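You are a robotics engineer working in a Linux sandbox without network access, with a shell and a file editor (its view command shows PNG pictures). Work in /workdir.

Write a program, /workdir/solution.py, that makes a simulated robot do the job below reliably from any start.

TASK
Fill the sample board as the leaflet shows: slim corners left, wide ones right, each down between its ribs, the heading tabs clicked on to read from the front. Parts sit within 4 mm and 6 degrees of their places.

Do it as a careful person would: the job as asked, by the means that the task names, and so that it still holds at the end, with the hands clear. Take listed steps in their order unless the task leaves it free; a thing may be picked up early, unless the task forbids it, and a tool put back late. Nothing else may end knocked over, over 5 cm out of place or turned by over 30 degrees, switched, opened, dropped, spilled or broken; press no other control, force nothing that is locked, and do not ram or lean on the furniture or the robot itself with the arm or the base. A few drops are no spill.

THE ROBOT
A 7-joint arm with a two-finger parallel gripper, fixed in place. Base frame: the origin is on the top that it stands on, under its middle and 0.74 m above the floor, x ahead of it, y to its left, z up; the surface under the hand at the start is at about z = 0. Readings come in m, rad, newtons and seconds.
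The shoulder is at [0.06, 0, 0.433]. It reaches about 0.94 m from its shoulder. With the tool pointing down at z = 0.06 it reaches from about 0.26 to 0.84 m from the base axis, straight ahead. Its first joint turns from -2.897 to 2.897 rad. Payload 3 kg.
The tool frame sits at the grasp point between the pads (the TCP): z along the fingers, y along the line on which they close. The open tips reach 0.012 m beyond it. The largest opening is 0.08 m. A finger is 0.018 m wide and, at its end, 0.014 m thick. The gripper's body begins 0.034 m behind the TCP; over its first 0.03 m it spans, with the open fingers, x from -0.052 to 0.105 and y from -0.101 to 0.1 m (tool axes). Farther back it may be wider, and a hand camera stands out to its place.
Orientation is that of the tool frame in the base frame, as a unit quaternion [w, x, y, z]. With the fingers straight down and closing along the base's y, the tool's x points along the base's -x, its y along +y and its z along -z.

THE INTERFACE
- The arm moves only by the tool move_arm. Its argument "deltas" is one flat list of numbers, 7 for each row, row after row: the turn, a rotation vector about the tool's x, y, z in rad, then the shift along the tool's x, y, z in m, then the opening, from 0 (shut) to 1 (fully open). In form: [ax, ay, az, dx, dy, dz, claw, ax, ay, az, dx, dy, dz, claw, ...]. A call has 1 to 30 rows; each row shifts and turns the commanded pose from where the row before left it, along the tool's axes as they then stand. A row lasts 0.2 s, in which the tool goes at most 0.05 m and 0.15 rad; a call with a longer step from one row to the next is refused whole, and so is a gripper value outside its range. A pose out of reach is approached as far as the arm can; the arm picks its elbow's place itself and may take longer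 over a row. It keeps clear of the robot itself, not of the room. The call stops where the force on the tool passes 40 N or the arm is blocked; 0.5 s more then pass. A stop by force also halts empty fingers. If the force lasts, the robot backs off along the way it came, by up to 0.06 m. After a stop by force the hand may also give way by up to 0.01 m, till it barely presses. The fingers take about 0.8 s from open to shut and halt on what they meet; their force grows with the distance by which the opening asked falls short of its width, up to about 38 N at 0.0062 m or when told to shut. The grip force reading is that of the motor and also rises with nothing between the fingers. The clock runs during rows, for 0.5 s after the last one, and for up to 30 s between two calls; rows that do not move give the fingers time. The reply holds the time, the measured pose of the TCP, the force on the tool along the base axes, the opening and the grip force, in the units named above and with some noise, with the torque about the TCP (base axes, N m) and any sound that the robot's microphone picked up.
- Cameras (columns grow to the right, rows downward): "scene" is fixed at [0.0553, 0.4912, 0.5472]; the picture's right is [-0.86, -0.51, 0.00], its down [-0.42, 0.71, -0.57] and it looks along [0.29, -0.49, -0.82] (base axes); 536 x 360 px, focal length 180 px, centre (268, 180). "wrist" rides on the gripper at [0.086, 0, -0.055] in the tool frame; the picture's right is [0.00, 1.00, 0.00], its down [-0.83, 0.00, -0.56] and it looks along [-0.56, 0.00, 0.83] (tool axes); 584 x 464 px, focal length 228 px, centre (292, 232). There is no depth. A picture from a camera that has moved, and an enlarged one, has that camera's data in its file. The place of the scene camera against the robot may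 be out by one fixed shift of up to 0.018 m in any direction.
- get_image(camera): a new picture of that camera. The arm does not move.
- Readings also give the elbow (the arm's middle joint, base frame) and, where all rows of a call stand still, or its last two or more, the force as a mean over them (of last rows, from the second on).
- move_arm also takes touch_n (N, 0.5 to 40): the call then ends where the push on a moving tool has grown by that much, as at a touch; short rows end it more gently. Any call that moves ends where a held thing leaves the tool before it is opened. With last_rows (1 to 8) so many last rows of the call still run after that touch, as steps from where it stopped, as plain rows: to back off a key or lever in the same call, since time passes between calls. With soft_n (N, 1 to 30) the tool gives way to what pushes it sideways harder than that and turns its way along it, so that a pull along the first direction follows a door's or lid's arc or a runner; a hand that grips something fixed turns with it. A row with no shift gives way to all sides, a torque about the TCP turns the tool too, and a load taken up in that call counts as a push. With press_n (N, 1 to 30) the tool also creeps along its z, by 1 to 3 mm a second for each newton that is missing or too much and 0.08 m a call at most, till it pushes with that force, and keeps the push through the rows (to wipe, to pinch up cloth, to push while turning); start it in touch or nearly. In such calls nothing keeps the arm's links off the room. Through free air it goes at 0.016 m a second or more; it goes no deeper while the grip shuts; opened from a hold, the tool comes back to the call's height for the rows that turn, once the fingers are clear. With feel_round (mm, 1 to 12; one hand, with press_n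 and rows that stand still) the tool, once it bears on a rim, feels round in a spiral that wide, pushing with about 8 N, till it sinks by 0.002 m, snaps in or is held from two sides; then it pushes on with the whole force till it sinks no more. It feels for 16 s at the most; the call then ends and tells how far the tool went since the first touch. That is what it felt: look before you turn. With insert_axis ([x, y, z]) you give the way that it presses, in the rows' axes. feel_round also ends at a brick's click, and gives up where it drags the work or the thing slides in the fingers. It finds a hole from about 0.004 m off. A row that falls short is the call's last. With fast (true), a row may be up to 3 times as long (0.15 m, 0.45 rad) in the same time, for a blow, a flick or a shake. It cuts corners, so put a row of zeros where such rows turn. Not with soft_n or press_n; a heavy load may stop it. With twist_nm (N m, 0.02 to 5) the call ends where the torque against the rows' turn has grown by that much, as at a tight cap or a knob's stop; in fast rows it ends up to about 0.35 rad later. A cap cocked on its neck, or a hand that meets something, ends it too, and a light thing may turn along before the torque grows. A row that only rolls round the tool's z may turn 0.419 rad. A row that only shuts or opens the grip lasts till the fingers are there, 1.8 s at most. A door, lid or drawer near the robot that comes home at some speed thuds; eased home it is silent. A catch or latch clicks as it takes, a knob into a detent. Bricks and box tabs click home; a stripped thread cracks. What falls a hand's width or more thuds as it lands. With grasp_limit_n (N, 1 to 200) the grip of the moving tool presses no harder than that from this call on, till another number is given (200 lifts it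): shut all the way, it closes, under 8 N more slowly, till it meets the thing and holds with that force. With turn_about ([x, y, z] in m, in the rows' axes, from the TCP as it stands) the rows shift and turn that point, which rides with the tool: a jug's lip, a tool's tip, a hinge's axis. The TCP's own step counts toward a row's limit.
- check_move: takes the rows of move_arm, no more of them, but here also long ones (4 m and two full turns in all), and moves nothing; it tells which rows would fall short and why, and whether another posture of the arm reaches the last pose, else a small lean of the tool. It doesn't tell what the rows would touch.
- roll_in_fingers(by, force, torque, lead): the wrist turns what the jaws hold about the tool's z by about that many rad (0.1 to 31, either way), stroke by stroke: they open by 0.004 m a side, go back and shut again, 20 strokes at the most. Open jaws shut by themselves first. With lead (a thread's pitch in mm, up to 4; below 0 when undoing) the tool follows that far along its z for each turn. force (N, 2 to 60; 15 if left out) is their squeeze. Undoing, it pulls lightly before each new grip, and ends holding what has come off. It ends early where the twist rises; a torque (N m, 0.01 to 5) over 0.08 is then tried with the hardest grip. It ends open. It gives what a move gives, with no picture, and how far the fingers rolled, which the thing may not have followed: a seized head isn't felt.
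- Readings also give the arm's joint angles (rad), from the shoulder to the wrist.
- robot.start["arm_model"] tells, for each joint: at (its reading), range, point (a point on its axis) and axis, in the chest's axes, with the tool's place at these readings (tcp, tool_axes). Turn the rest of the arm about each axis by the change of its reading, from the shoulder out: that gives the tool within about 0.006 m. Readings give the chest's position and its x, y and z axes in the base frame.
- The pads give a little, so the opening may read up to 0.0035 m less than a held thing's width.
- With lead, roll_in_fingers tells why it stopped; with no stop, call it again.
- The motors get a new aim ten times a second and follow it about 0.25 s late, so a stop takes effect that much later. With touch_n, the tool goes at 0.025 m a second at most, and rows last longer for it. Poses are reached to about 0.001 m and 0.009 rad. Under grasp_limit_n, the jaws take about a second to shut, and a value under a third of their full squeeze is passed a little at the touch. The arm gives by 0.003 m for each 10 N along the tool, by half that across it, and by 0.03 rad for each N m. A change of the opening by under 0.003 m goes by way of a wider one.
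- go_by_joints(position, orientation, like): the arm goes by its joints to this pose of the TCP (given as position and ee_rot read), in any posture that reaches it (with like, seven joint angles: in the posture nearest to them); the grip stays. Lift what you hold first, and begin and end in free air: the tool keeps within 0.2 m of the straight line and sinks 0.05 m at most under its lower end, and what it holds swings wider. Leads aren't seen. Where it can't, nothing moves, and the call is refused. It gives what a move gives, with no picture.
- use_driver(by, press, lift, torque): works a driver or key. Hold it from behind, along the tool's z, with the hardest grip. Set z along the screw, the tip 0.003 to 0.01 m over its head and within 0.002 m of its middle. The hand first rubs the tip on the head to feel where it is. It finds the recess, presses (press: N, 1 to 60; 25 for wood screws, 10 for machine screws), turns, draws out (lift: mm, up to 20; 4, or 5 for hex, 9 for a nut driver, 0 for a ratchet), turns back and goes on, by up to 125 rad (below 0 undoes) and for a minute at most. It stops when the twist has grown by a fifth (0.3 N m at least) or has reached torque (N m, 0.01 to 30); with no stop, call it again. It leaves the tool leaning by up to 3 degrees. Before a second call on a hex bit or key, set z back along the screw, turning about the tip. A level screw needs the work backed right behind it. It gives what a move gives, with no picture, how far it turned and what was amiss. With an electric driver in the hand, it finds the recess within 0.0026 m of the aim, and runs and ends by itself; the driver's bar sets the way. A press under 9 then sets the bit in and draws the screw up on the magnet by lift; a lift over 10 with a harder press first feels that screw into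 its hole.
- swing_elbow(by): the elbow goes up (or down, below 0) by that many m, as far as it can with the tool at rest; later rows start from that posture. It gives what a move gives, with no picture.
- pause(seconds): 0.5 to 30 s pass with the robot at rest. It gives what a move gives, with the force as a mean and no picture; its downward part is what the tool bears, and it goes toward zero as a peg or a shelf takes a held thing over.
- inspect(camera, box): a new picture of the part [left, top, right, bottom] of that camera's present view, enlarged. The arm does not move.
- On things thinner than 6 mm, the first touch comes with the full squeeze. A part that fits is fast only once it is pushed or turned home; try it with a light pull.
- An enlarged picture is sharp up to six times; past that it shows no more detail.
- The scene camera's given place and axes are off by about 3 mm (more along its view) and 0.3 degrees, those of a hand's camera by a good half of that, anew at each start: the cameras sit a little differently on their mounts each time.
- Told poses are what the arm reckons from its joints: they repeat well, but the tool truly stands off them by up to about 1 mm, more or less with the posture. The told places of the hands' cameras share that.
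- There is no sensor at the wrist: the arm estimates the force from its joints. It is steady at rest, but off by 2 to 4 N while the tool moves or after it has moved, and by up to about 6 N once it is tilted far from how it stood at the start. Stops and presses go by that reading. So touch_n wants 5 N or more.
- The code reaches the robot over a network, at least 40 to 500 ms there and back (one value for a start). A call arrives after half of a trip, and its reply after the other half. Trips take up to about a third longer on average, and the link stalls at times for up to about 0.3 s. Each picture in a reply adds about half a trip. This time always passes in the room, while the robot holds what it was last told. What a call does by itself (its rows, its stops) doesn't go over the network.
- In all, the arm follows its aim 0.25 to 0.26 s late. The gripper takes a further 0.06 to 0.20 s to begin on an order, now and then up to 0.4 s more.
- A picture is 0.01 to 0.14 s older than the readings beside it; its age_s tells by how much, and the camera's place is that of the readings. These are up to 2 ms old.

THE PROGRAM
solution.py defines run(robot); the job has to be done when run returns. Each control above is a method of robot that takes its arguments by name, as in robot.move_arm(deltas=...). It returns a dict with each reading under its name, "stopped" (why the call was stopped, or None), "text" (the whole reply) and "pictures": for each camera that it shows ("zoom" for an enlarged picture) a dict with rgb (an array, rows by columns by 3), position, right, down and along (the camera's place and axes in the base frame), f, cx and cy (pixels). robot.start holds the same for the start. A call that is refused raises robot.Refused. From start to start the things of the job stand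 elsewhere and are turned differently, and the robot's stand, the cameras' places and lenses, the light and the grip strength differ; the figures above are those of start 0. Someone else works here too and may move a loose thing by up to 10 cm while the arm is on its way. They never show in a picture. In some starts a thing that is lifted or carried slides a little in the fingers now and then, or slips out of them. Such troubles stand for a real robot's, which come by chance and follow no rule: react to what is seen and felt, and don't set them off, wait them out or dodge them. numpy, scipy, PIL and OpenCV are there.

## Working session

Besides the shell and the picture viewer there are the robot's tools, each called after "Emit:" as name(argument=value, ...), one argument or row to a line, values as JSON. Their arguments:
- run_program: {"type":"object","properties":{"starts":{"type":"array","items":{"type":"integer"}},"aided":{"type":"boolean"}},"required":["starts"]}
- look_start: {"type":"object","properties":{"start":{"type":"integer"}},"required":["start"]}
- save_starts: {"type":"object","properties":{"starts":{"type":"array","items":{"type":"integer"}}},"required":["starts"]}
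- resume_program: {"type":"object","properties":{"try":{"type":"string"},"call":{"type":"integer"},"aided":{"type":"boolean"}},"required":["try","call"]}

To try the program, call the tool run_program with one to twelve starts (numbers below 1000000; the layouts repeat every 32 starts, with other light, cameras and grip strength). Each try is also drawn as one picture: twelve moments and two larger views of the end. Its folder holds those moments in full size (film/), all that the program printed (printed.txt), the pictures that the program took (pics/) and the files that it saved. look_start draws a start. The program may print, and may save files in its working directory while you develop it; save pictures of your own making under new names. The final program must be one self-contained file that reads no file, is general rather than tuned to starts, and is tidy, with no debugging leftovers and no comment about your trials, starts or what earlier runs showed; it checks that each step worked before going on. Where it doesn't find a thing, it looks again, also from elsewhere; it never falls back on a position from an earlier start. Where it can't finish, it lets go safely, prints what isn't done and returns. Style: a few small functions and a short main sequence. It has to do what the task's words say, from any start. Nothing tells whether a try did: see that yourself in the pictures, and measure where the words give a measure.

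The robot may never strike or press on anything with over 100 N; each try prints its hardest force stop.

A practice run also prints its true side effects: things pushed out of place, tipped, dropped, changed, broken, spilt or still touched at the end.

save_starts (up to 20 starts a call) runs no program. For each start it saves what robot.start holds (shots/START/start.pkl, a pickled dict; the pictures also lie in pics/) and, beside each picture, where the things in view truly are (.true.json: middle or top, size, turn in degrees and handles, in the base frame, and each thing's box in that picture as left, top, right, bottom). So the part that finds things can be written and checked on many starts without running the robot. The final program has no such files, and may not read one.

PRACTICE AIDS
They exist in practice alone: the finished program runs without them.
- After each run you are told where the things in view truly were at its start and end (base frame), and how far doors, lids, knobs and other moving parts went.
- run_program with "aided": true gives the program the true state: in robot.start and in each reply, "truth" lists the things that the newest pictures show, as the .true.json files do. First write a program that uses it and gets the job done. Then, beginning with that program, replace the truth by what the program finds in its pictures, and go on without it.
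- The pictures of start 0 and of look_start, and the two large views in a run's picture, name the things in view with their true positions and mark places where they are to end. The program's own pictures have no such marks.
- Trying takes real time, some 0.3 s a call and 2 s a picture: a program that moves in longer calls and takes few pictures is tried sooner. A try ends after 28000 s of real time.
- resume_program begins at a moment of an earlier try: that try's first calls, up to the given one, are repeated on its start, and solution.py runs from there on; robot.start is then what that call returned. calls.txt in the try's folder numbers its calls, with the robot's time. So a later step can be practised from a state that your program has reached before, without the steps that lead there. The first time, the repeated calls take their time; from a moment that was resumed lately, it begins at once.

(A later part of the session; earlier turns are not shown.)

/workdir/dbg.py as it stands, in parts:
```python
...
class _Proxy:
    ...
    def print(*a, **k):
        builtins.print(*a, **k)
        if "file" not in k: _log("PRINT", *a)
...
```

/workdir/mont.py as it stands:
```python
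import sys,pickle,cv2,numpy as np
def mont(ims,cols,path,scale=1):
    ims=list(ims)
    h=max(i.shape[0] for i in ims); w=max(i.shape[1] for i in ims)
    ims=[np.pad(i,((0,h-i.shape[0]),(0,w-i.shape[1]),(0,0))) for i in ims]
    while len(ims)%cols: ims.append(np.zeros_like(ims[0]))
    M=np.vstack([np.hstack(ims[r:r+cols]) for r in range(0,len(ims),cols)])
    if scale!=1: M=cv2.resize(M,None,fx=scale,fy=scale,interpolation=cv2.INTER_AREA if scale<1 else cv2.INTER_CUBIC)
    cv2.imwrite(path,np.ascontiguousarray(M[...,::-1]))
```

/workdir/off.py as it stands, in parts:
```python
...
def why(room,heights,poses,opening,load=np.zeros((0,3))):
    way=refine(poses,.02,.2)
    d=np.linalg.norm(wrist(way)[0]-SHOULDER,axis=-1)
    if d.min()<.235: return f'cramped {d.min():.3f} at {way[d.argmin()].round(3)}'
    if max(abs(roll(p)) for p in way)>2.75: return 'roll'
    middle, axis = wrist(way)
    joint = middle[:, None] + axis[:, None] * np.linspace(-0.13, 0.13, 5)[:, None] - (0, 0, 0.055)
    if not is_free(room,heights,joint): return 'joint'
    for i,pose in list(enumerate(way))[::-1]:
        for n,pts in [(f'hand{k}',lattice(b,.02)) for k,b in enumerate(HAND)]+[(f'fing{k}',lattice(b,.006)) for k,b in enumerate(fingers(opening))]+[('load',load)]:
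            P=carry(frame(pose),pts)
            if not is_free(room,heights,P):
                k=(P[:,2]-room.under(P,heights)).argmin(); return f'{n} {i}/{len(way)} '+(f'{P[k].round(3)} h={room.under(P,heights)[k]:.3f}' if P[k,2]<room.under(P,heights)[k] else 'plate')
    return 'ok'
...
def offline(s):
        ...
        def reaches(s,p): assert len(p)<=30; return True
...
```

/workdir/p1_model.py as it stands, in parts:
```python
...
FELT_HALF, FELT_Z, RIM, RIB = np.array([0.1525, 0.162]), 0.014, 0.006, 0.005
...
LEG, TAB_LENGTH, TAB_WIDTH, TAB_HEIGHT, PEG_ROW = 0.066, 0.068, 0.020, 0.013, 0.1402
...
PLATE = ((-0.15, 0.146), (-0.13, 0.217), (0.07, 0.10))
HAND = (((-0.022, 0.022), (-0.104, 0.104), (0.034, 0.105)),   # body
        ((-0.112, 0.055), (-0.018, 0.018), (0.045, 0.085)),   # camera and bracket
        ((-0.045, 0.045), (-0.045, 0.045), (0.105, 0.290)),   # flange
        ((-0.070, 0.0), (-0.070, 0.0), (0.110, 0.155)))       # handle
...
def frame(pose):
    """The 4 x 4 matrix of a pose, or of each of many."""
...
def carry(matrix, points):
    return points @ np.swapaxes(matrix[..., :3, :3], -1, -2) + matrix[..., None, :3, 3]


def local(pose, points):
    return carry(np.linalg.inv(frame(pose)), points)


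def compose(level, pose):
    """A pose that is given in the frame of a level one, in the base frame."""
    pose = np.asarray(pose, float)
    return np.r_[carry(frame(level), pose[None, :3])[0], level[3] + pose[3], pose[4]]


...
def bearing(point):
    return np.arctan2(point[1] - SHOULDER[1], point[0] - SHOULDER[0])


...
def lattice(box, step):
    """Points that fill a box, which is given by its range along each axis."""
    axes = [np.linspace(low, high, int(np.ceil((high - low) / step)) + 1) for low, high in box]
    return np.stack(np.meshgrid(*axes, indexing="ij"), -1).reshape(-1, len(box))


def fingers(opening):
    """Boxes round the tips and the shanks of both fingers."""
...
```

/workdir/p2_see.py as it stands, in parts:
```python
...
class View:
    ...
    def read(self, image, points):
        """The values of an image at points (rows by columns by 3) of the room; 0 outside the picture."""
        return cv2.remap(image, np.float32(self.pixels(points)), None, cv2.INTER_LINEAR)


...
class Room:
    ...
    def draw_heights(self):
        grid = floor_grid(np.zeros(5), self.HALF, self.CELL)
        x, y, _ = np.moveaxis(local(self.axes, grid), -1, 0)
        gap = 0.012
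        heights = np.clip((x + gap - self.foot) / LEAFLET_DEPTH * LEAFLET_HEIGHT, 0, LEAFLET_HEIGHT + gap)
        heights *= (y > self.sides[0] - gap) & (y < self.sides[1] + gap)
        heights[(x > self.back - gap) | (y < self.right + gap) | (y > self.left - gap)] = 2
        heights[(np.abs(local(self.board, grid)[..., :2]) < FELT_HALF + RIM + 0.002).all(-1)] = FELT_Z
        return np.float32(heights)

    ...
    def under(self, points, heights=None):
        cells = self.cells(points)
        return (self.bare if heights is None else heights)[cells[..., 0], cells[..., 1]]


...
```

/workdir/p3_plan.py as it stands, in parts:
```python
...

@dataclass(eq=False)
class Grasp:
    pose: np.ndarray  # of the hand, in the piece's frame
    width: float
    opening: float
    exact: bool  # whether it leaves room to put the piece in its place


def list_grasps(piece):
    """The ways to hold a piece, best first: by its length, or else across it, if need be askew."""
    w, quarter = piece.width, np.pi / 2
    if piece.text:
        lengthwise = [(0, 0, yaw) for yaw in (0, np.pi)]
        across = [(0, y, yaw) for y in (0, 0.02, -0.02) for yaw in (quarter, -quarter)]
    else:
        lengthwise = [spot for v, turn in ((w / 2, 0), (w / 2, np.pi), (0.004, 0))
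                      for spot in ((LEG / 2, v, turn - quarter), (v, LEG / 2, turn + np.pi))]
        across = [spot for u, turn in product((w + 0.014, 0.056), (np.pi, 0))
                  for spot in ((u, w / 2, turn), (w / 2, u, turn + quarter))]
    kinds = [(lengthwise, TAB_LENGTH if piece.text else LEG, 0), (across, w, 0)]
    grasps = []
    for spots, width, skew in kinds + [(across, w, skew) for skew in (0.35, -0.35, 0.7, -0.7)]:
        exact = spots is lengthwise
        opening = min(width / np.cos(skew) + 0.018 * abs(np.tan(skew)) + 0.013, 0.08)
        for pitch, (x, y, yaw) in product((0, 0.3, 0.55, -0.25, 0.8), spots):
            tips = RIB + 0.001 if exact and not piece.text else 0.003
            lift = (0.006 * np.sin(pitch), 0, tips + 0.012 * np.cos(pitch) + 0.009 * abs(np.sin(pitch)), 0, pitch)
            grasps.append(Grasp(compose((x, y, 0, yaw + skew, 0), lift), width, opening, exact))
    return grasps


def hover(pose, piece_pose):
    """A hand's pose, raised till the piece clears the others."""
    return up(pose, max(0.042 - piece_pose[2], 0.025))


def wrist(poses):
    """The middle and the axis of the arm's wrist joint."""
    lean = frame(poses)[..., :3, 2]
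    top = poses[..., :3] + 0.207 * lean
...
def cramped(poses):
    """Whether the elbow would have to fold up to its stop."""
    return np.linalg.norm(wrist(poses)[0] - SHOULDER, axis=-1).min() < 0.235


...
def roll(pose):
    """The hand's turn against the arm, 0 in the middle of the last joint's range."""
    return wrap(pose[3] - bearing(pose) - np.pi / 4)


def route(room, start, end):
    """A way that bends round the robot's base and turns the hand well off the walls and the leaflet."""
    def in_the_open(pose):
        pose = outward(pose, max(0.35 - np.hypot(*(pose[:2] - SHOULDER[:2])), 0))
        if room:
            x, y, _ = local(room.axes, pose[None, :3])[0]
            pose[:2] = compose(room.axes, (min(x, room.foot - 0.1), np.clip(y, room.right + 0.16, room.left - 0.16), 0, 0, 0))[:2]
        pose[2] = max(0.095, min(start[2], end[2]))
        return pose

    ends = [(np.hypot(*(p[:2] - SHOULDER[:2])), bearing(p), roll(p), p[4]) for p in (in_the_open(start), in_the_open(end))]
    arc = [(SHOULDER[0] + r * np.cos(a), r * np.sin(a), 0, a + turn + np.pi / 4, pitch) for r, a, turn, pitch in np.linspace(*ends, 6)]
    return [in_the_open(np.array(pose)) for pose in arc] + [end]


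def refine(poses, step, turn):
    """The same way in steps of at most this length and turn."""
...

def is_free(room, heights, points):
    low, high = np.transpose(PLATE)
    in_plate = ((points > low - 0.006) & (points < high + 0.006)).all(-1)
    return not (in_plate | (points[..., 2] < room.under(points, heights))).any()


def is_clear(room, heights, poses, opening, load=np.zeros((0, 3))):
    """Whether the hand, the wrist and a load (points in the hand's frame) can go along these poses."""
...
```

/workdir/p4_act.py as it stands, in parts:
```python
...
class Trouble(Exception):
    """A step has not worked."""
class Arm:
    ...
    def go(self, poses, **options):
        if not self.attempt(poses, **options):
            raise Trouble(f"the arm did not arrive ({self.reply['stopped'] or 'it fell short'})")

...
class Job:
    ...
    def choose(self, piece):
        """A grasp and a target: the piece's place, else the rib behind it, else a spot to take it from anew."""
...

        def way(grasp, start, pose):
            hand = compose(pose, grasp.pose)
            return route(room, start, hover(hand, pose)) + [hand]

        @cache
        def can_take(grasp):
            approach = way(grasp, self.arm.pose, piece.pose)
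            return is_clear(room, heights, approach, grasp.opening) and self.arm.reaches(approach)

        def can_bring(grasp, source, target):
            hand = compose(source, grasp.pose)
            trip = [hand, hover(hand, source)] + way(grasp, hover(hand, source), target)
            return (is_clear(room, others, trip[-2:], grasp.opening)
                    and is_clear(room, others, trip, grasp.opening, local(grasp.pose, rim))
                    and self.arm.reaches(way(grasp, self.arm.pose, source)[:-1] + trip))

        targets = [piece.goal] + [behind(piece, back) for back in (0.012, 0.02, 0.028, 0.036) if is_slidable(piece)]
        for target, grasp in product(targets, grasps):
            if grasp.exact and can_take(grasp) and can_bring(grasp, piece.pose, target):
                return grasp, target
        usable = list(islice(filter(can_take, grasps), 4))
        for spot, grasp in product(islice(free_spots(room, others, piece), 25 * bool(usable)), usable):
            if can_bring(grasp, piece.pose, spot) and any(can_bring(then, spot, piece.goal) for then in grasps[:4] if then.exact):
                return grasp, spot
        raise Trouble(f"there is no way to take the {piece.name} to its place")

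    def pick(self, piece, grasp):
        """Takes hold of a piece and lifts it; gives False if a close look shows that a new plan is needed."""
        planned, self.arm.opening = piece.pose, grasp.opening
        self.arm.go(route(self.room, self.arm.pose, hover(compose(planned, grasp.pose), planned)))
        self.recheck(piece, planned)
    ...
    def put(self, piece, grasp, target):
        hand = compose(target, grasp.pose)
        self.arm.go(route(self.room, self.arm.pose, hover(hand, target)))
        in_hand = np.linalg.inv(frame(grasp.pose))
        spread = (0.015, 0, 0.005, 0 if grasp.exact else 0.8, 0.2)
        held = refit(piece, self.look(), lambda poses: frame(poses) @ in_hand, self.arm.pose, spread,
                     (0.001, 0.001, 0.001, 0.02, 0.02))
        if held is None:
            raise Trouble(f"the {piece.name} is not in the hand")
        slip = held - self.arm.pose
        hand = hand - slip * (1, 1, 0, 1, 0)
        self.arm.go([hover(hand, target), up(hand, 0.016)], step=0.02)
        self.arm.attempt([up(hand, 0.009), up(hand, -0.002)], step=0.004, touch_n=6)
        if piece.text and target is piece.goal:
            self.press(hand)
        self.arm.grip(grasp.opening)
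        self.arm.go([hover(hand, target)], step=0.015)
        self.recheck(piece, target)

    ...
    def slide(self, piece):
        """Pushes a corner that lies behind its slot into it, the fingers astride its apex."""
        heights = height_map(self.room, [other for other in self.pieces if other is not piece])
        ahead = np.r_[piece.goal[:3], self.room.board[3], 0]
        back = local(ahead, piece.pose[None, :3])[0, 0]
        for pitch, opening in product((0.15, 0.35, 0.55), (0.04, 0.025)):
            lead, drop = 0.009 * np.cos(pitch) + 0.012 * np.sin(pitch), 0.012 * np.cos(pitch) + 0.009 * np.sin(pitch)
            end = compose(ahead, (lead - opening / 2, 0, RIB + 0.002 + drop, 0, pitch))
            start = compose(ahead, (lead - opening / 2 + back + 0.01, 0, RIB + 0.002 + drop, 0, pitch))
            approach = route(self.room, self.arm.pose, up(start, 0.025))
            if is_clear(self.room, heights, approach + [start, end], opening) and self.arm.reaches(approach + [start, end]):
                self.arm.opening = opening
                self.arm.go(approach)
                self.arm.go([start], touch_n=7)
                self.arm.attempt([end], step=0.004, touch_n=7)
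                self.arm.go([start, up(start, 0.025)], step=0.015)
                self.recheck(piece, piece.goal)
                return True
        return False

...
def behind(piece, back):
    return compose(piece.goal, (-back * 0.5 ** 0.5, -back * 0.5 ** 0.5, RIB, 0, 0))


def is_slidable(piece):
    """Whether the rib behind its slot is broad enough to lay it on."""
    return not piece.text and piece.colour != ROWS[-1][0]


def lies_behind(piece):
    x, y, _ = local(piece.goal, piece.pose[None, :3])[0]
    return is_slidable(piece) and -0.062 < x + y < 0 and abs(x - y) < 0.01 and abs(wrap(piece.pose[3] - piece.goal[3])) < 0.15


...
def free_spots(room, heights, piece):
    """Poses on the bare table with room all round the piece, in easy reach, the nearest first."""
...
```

View /workdir/v/a.png

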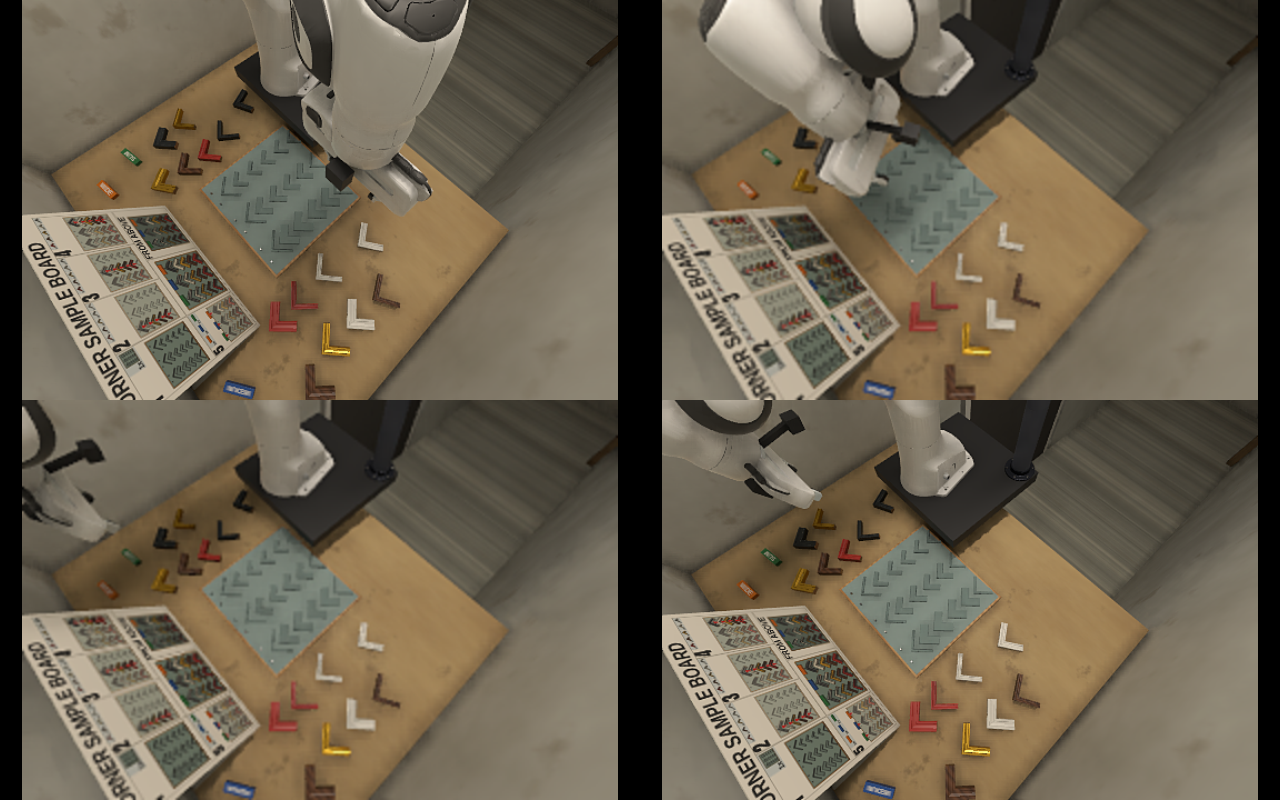

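View /workdir/runs/010_start7/film.png

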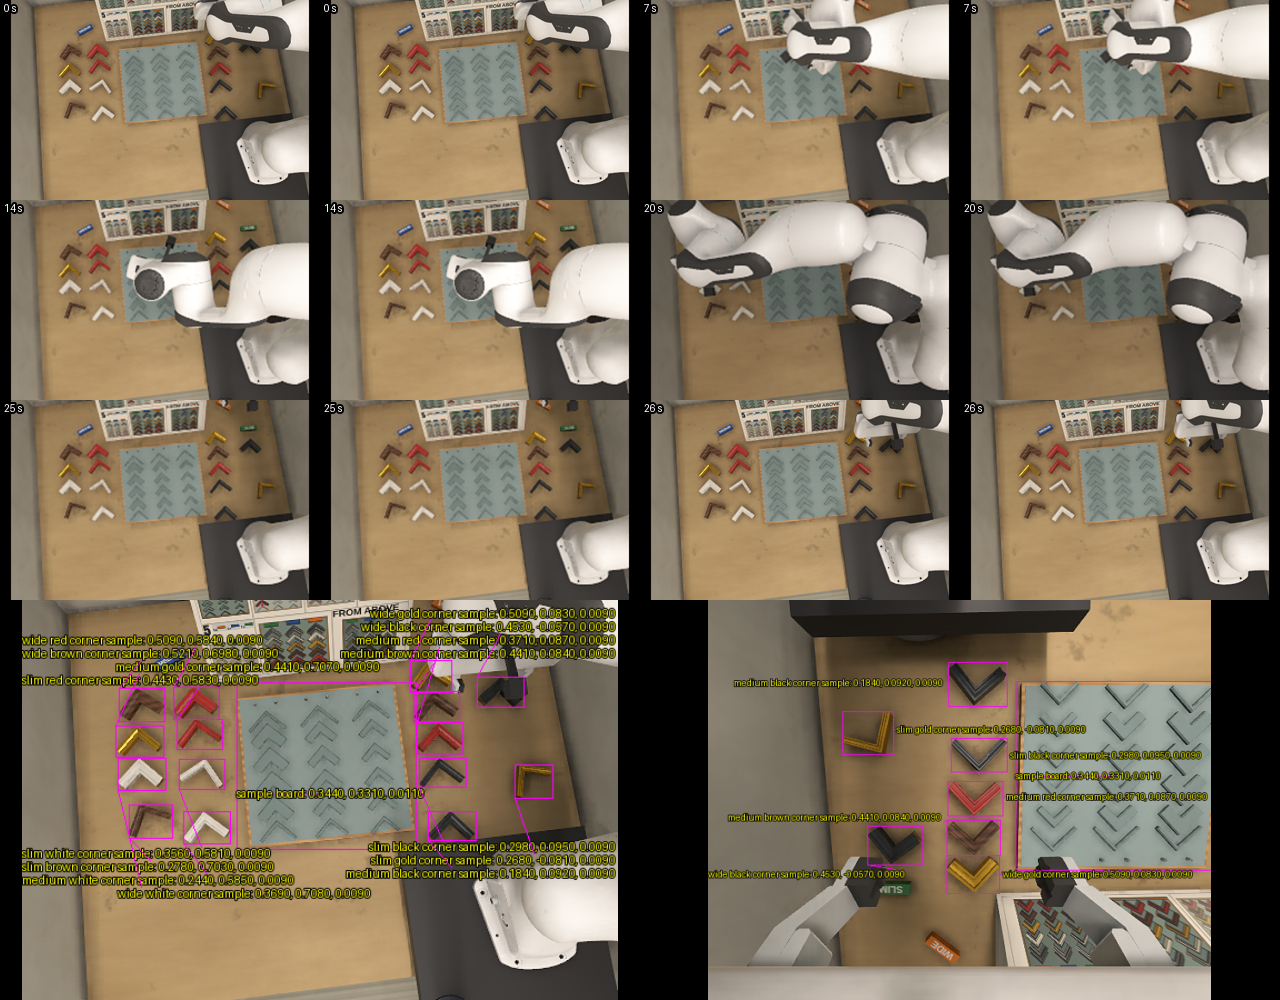

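```bash
cd /workdir; python - <<'E'
s=open('p3_plan.py').read()
s=s.replace("np.linspace(-0.13, 0.13, 5)","np.linspace(-0.06, 0.13, 5)").replace(".min() < 0.235",".min() < 0.21").replace("> 2.75:","> 2.8:")
s=s.replace("bearing(p), roll(p), p[4]) for p in (in_the_open(start), in_the_open(end))]","bearing(p), np.clip(roll(q) + bearing(q) - bearing(p), -2.6, 2.6), p[4])\n            for p, q in ((in_the_open(start), start), (in_the_open(end), end))]")
s=s.replace("product((w + 0.014, 0.056), (np.pi, 0))","product((w + 0.014, w + 0.024, 0.058), (np.pi, 0))")
open('p3_plan.py','w').write(s)
s=open('p4_act.py').read()
a=s.index('        def way(grasp, start, pose):'); b=s.index('        raise Trouble(f"there is no way')
s=s[:a]+'''        def way(grasp, start, pose):
            hand = compose(pose, grasp.pose)
            return route(room, start, hover(hand, pose)) + [hand]

        def can_hold(grasp, pose):
            approach = way(grasp, self.arm.pose, pose)
            return is_clear(room, others, approach[-3:], grasp.opening, local(grasp.pose, rim)) and self.arm.reaches(approach)

        @cache
        def can_take(grasp):
            return is_clear(room, heights, way(grasp, self.arm.pose, piece.pose), grasp.opening) and can_hold(grasp, piece.pose)

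        def can_bring(grasp, target):
            lifted = hover(compose(piece.pose, grasp.pose), piece.pose)
            return can_take(grasp) and can_hold(grasp, target) and is_clear(
                room, others, [lifted] + way(grasp, lifted, target), grasp.opening, local(grasp.pose, rim))

        targets = [piece.goal] + [behind(piece, back) for back in (0.012, 0.02, 0.028, 0.036) if is_slidable(piece)]
        endings = [(grasp, target) for target in targets for grasp in grasps if grasp.exact]
        for grasp, target in endings:
            if can_bring(grasp, target):
                return grasp, target
        firsts = list(islice(filter(can_take, grasps), 4))
        seconds = list(islice((grasp for grasp, target in endings if firsts and can_hold(grasp, target)), 3))
        for spot in free_spots(room, others, piece):
            if any(can_hold(second, spot) for second in seconds):
                for first in firsts:
                    if can_bring(first, spot):
                        return first, spot
'''+s[b:]
open('p4_act.py','w').write(s)
s=open('off.py').read()
s=s.replace("d.min()<.235","d.min()<.21").replace(">2.75",">2.8").replace("np.linspace(-0.13, 0.13, 5)","np.linspace(-0.06, 0.13, 5)")
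open('off.py','w').write(s)
E
cat > t2.py <<'E'
from off import *
import sys
for s in map(int,sys.argv[1:]):
    job=offline(s)
    print(s)
    for p in job.pieces:
        for k in range(2):
            t=time.time()
            if p.pose is None: print('not seen',p.name); break
            try: g,tg=job.choose(p)
            except Trouble as e: print(e,p.pose); p.pose=p.goal; break
            if tg is not p.goal or g.pose[4]>.4: print('  ',p.name,p.pose.round(3),g.pose.round(3),g.width,'goal' if tg is p.goal else tg.round(3),round(time.time()-t,1))
            job.arm.pose=hover(compose(tg,g.pose),tg); p.pose=tg
            if tg[2]>0: p.pose=p.goal; break
E
python t2.py 1 27 7 > /tmp/o1 & python t2.py 24 30 10 >/tmp/o2; wait; cat /tmp/o1 /tmp/o2
```

```text
1
   medium red corner [ 0.399 -0.014  0.     2.295  0.   ] [ 0.033  0.005  0.021 -1.571  0.55 ] 0.066 goal 0.1
   medium black corner [ 0.207 -0.1    0.     1.99   0.   ] [ 0.033  0.004  0.021 -1.571  0.8  ] 0.066 goal 0.0
there is no way to take the wide red corner to its place [0.53967047 0.48605695 0.         2.38       0.        ]
   wide brown corner [0.567 0.645 0.    2.4   0.   ] [0.008 0.033 0.021 3.142 0.55 ] 0.066 goal 0.1
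there is no way to take the medium tab to its place [0.66559304 0.53129111 0.         0.52       0.        ]
27
   slim black corner [0.23  0.019 0.    2.195 0.   ] [ 0.033  0.002  0.021 -1.571  0.8  ] 0.066 goal 0.0
   wide red corner [0.492 0.535 0.    2.38  0.   ] [0.013 0.033 0.02  6.283 0.3  ] 0.066 [0.125 0.5   0.    2.348 0.   ] 0.3
   wide red corner [0.125 0.5   0.    2.348 0.   ] [ 0.033  0.001  0.021 -1.571  0.55 ] 0.066 [0.216 0.176 0.019 2.348 0.   ] 0.2
   wide brown corner [0.498 0.667 0.    2.145 0.   ] [0.001 0.033 0.021 3.142 0.55 ] 0.066 [0.251 0.175 0.019 2.348 0.   ] 0.1
   medium tab [0.539 0.561 0.    0.395 0.   ] [0.    0.023 0.018 1.571 0.55 ] 0.02 [ 0.4    0.05   0.    -0.008  0.   ] 0.1
   wide tab [0.539 0.014 0.    0.545 0.   ] [ 0.    -0.022  0.017 -1.571  0.3  ] 0.02 [ 0.5   -0.025  0.    -0.008  0.   ] 0.1
7
   slim gold corner [ 0.291 -0.067  0.     2.875  0.   ] [ 0.033  0.003  0.021 -1.571  0.55 ] 0.066 goal 0.0
there is no way to take the medium black corner to its place [0.21461782 0.08992459 0.         2.245      0.        ]
   wide red corner [0.541 0.586 0.    2.38  0.   ] [0.009 0.033 0.02  3.142 0.3  ] 0.066 [0.265 0.226 0.019 2.343 0.   ] 0.1
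   slim tab [ 0.532 -0.064  0.    -0.035  0.   ] [ 0.     0.     0.015 -1.571  0.   ] 0.02 [ 0.55  -0.025  0.    -0.013  0.   ] 0.1
   medium tab [0.609 0.63  0.    0.415 0.   ] [ 0.     0.     0.015 -1.571  0.   ] 0.02 [ 0.15   0.5    0.    -0.013  0.   ] 0.1
   wide tab [0.654 0.025 0.    5.58  0.   ] [-0.    -0.021  0.017  1.571 -0.25 ] 0.02 [ 0.575  0.     0.    -0.013  0.   ] 0.2
24
   slim black corner [0.241 0.028 0.    2.21  0.   ] [ 0.033  0.003  0.021 -1.571  0.55 ] 0.066 goal 0.0
   medium black corner [ 0.163 -0.07   0.     4.54   0.   ] [ 0.008  0.059  0.017  4.712 -0.25 ] 0.017 [ 0.35  -0.05   0.     2.359  0.   ] 0.1
   wide red corner [0.54  0.535 0.    2.38  0.   ] [0.013 0.033 0.02  6.283 0.3  ] 0.066 [0.15  0.5   0.    2.359 0.   ] 0.2
   wide red corner [0.15  0.5   0.    2.359 0.   ] [ 0.033  0.001  0.021 -1.571  0.55 ] 0.066 [0.222 0.171 0.019 2.359 0.   ] 0.1
   wide brown corner [0.548 0.675 0.    2.205 0.   ] [0.001 0.033 0.021 3.142 0.55 ] 0.066 goal 0.1
   medium tab [0.605 0.559 0.    3.255 0.   ] [ 0.    -0.023  0.018 -1.571  0.55 ] 0.02 [0.5   0.075 0.    0.003 0.   ] 0.2
   wide tab [ 0.614 -0.014  0.     0.17   0.   ] [0.    0.    0.015 1.571 0.   ] 0.02 [ 0.575 -0.05   0.     0.003  0.   ] 0.1
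30
   slim black corner [ 0.233 -0.03   0.     1.845  0.   ] [ 0.033  0.003  0.021 -1.571  0.55 ] 0.066 goal 0.0
   medium red corner [ 0.4   -0.015  0.     2.295  0.   ] [ 0.033  0.005  0.021 -1.571  0.55 ] 0.066 [0.21  0.241 0.019 2.324 0.   ] 0.4
   medium black corner [ 0.268 -0.147  0.     3.04   0.   ] [0.008 0.031 0.015 1.571 0.   ] 0.017 [ 0.325 -0.15   0.     2.324  0.   ] 0.1
there is no way to take the wide red corner to its place [0.55230065 0.49097397 0.         2.36       0.        ]
   wide brown corner [0.554 0.616 0.    2.275 0.   ] [0.001 0.033 0.021 3.142 0.55 ] 0.066 [0.257 0.131 0.019 2.324 0.   ] 0.1
   medium tab [0.608 0.502 0.    3.23  0.   ] [ 0.     0.016  0.018 -1.571  0.8  ] 0.02 [ 0.25   0.475  0.    -0.033  0.   ] 0.1
there is no way to take the wide tab to its place [ 0.63766871 -0.04598693  0.          0.38        0.        ]
10
   slim black corner [0.256 0.029 0.    2.3   0.   ] [ 0.033  0.003  0.021 -1.571  0.55 ] 0.066 goal 0.0
   medium red corner [0.35  0.033 0.    2.295 0.   ] [ 0.033  0.005  0.021 -1.571  0.55 ] 0.066 goal 0.1
   wide red corner [0.49  0.534 0.    2.385 0.   ] [0.013 0.033 0.02  6.283 0.3  ] 0.066 [0.125 0.5   0.    2.432 0.   ] 0.3
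   wide red corner [0.125 0.5   0.    2.432 0.   ] [ 0.033  0.001  0.021 -1.571  0.55 ] 0.066 [0.227 0.166 0.019 2.432 0.   ] 0.2
   wide brown corner [0.5   0.689 0.    2.285 0.   ] [0.002 0.033 0.02  3.142 0.3  ] 0.066 [0.254 0.168 0.019 2.432 0.   ] 0.1
there is no way to take the medium tab to its place [0.61548806 0.5546853  0.         6.02       0.        ]
there is no way to take the wide tab to its place [0.59763296 0.01118945 0.         0.335      0.        ]
```

```bash
cd /workdir; python - <<'E'
s=open('p3_plan.py').read()
a=s.index('@dataclass(eq=False)\nclass Grasp'); b=s.index('def hover(')
s=s[:a]+'''@dataclass(eq=False)
class Grasp:
    pose: np.ndarray  # of the hand in the piece's frame, before the fingers shut
    held: np.ndarray  # the same, once they have drawn the piece into line
    width: float
    opening: float
    lengthwise: bool  # only such a grasp leaves room to put the piece in its place


def list_grasps(piece):
    """The ways to hold a piece, best first: by its length, across it, and for tight spots askew or off centre."""
    w, quarter = piece.width, np.pi / 2
    if piece.text:
        lengthwise = [(0, 0, yaw) for yaw in (0, np.pi)]
        across = [(0, y, yaw) for y in (0, 0.022, -0.022) for yaw in (quarter, -quarter)]
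    else:
        lengthwise = [spot for v, turn in ((w / 2, 0), (w / 2, np.pi), (0.004, 0))
                      for spot in ((LEG / 2, v, turn - quarter), (v, LEG / 2, turn + np.pi))]
        across = [spot for u, turn in product((w + 0.014, w + 0.024, 0.057), (np.pi, 0))
                  for spot in ((u, w / 2, turn), (w / 2, u, turn + quarter))]
    kinds = [(lengthwise, TAB_LENGTH if piece.text else LEG, 0, 0)]
    kinds += [(across, w, skew, shift) for shift in (0, 0.016, -0.016) for skew in (0, 0.25, -0.25, 0.5, -0.5, 0.7, -0.7)]
    grasps = []
    for spots, width, skew, shift in kinds:
        opening = min(width / np.cos(skew) + 0.018 * abs(np.tan(skew)) + 2 * abs(shift) + 0.013, 0.08)
        tips = RIB + 0.001 if spots is lengthwise and not piece.text else 0.003
        for pitch, (x, y, yaw) in product((0, 0.3, 0.55, -0.25, 0.8), spots):
            ahead, height = 0.006 * np.sin(pitch), tips + tip_drop(pitch)
            grasps.append(Grasp(compose((x, y, 0, yaw + skew, 0), (ahead, shift, height, 0, pitch)),
                                compose((x, y, 0, yaw, 0), (ahead, 0, height, 0, pitch)), width, opening, spots is lengthwise))
    return grasps


def tip_drop(pitch):
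    """How far the lowest edge of a fingertip lies under the grasp point."""
    return 0.012 * np.cos(pitch) + 0.009 * abs(np.sin(pitch))


'''+s[b:]
a=s.index('def is_free(')
s=s[:a]+'''@cache
def hand_points(opening):
    return np.concatenate([lattice(box, 0.02) for box in HAND] + [lattice(box, 0.006) for box in fingers(opening)])


def is_free(room, heights, points, gap=0.0):
    low, high = np.transpose(PLATE)
    in_plate = ((points > low - gap) & (points < high + gap)).all(-1)
    return not (in_plate | (points[..., 2] < room.under(points, heights))).any()


def is_clear(room, heights, poses, opening, load=np.zeros((0, 3))):
    """Whether the hand, the wrist and a load (points in the hand's frame) can go along these poses."""
    if not is_free(room, heights, carry(frame(poses[-1]), hand_points(opening))):
        return False
    way = refine(poses, 0.02, 0.2)
    middle, axis = wrist(way)
    joint = middle[:, None] + axis[:, None] * np.linspace(-0.06, 0.13, 5)[:, None] - (0, 0, 0.055)
    return (not cramped(way) and max(abs(roll(pose)) for pose in way) < 2.8 and is_free(room, heights, joint)
            and is_free(room, heights, carry(frame(way), load), 0.005)
            and is_free(room, heights, carry(frame(way), hand_points(opening))))


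'''
open('p3_plan.py','w').write(s)
s=open('p2_see.py').read()
s=s.replace("gap = 0.012","gap = 0.007")
open('p2_see.py','w').write(s)
s=open('p4_act.py').read()
a=s.index('        def way(grasp, start, pose):'); b=s.index('        targets = [piece.goal]')
s=s[:a]+'''        def way(start, pose, grip):
            hand = compose(pose, grip)
            return route(room, start, hover(hand, pose)) + [hand]

        def can_hold(grasp, pose):
            approach = way(self.arm.pose, pose, grasp.held)
            return is_clear(room, others, approach[-3:], grasp.opening, local(grasp.held, rim)) and self.arm.reaches(approach)

        @cache
        def can_take(grasp):
            approach = way(self.arm.pose, piece.pose, grasp.pose)
            return (is_clear(room, heights, approach, grasp.opening)
                    and is_clear(room, others, approach[-3:], grasp.width, local(grasp.held, rim)) and self.arm.reaches(approach))

        def can_bring(grasp, target):
            lifted = hover(compose(piece.pose, grasp.pose), piece.pose)
            return can_take(grasp) and can_hold(grasp, target) and is_clear(
                room, others, [lifted] + way(lifted, target, grasp.held), grasp.width, local(grasp.held, rim))

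'''+s[b:]
s=s.replace("(0.012, 0.02, 0.028, 0.036)","(0.012, 0.02, 0.027, 0.034, 0.041)").replace("grasp.exact","grasp.lengthwise")
s=s.replace('''        hand = compose(target, grasp.pose)
        self.arm.go(route(self.room, self.arm.pose, hover(hand, target)))
        in_hand = np.linalg.inv(frame(grasp.pose))
''','''        hand = compose(target, grasp.held)
        self.arm.go(route(self.room, self.arm.pose, hover(hand, target)))
        in_hand = np.linalg.inv(frame(grasp.held))
''')
s=s.replace('''            lead, drop = 0.009 * np.cos(pitch) + 0.012 * np.sin(pitch), 0.012 * np.cos(pitch) + 0.009 * np.sin(pitch)
''','''            lead, drop = 0.009 * np.cos(pitch) + 0.012 * np.sin(pitch), tip_drop(pitch)
''').replace("-0.062 < x + y","-0.066 < x + y")
open('p4_act.py','w').write(s)
E
python t2.py 1 27 7 18 > /tmp/o1 & python t2.py 24 30 10 17 >/tmp/o2; wait; cat /tmp/o1 /tmp/o2 | grep -v "0.066 goal"
```

```text
1
   wide red corner [0.54  0.486 0.    2.38  0.   ] [0.011 0.033 0.018 3.142 0.   ] 0.066 [0.25  0.475 0.    2.369 0.   ] 0.2
   wide red corner [0.25  0.475 0.    2.369 0.   ] [ 0.033  0.001  0.021 -1.571  0.55 ] 0.066 [0.238 0.126 0.019 2.369 0.   ] 0.2
   medium tab [0.666 0.531 0.    0.52  0.   ] [-0.     0.024  0.017  1.821  0.3  ] 0.02 [0.25  0.475 0.    0.013 0.   ] 0.1
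27
   wide red corner [0.492 0.535 0.    2.38  0.   ] [0.013 0.033 0.02  6.283 0.3  ] 0.066 [0.125 0.5   0.    2.348 0.   ] 0.2
   wide red corner [0.125 0.5   0.    2.348 0.   ] [ 0.033  0.008  0.021 -1.571  0.55 ] 0.066 [0.207 0.176 0.019 2.348 0.   ] 0.1
   medium tab [0.539 0.561 0.    0.395 0.   ] [ 0.     0.     0.015 -1.321  0.   ] 0.02 [ 0.425  0.05   0.    -0.008  0.   ] 0.1
7
there is no way to take the medium black corner to its place [0.21461782 0.08992459 0.         2.245      0.        ]
   wide red corner [0.541 0.586 0.    2.38  0.   ] [0.004 0.033 0.018 3.142 0.   ] 0.066 [0.265 0.226 0.019 2.343 0.   ] 0.1
   slim tab [ 0.532 -0.064  0.    -0.035  0.   ] [ 0.     0.     0.015 -1.571  0.   ] 0.02 [ 0.55  -0.025  0.    -0.013  0.   ] 0.0
   medium tab [0.609 0.63  0.    0.415 0.   ] [ 0.     0.     0.015 -1.571  0.   ] 0.02 [ 0.15   0.5    0.    -0.013  0.   ] 0.1
18
   medium tab [0.638 0.401 0.    3.18  0.   ] [ 0.    -0.022  0.015  2.071  0.   ] 0.02 [0.4   0.375 0.    0.034 0.   ] 0.1
   wide tab [ 0.663 -0.137  0.     6.005  0.   ] [-0.017 -0.     0.018 -1.821  0.8  ] 0.02 [ 0.5   -0.1    0.     0.034  0.   ] 0.4
24
   medium black corner [ 0.163 -0.07   0.     4.54   0.   ] [ 0.008  0.058  0.017  4.712 -0.25 ] 0.017 [ 0.35  -0.05   0.     2.359  0.   ] 0.1
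   wide red corner [0.54  0.535 0.    2.38  0.   ] [0.013 0.033 0.02  6.283 0.3  ] 0.066 [0.15  0.5   0.    2.359 0.   ] 0.2
   medium tab [0.605 0.559 0.    3.255 0.   ] [ 0.    -0.025  0.018 -1.571  0.55 ] 0.02 [0.475 0.1   0.    0.003 0.   ] 0.1
   wide tab [ 0.614 -0.014  0.     0.17   0.   ] [-0.004  0.     0.018  3.142  0.8  ] 0.068 [ 0.575 -0.05   0.     0.003  0.   ] 0.1
30
   medium red corner [ 0.4   -0.015  0.     2.295  0.   ] [ 0.033  0.007  0.02  -1.571  0.3  ] 0.066 [0.21  0.241 0.019 2.324 0.   ] 0.1
   medium black corner [ 0.268 -0.147  0.     3.04   0.   ] [0.008 0.031 0.015 1.571 0.   ] 0.017 [ 0.325 -0.15   0.     2.324  0.   ] 0.1
   wide red corner [0.552 0.491 0.    2.36  0.   ] [ 0.033  0.001  0.021 -1.571  0.55 ] 0.066 [0.221 0.132 0.019 2.324 0.   ] 0.1
   wide brown corner [0.554 0.616 0.    2.275 0.   ] [0.008 0.033 0.021 3.142 0.55 ] 0.066 [0.257 0.131 0.019 2.324 0.   ] 0.1
   medium tab [0.608 0.502 0.    3.23  0.   ] [ 0.    -0.024  0.017 -1.571  0.3  ] 0.02 [ 0.25   0.475  0.    -0.033  0.   ] 0.1
   wide tab [ 0.638 -0.046  0.     0.38   0.   ] [-0.001 -0.001  0.017  0.871 -0.25 ] 0.02 [ 0.55  -0.075  0.    -0.033  0.   ] 0.2
10
   wide red corner [0.49  0.534 0.    2.385 0.   ] [0.013 0.033 0.02  6.283 0.3  ] 0.066 [0.125 0.5   0.    2.432 0.   ] 0.2
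   wide red corner [0.125 0.5   0.    2.432 0.   ] [ 0.033  0.001  0.021 -1.571  0.55 ] 0.066 [0.218 0.166 0.019 2.432 0.   ] 0.1
there is no way to take the medium tab to its place [0.61548806 0.5546853  0.         6.02       0.        ]
   wide tab [0.598 0.011 0.    0.335 0.   ] [-0.016  0.     0.015  1.571  0.   ] 0.02 [ 0.575 -0.05   0.     0.076  0.   ] 0.3
17
   wide red corner [0.542 0.485 0.    2.38  0.   ] [0.004 0.033 0.018 3.142 0.   ] 0.066 [0.25  0.475 0.    2.355 0.   ] 0.2
   wide red corner [0.25  0.475 0.    2.355 0.   ] [ 0.033  0.001  0.021 -1.571  0.55 ] 0.066 [0.234 0.122 0.019 2.355 0.   ] 0.1
there is no way to take the wide tab to its place [ 0.67313723 -0.03026116  0.          0.18        0.        ]
```

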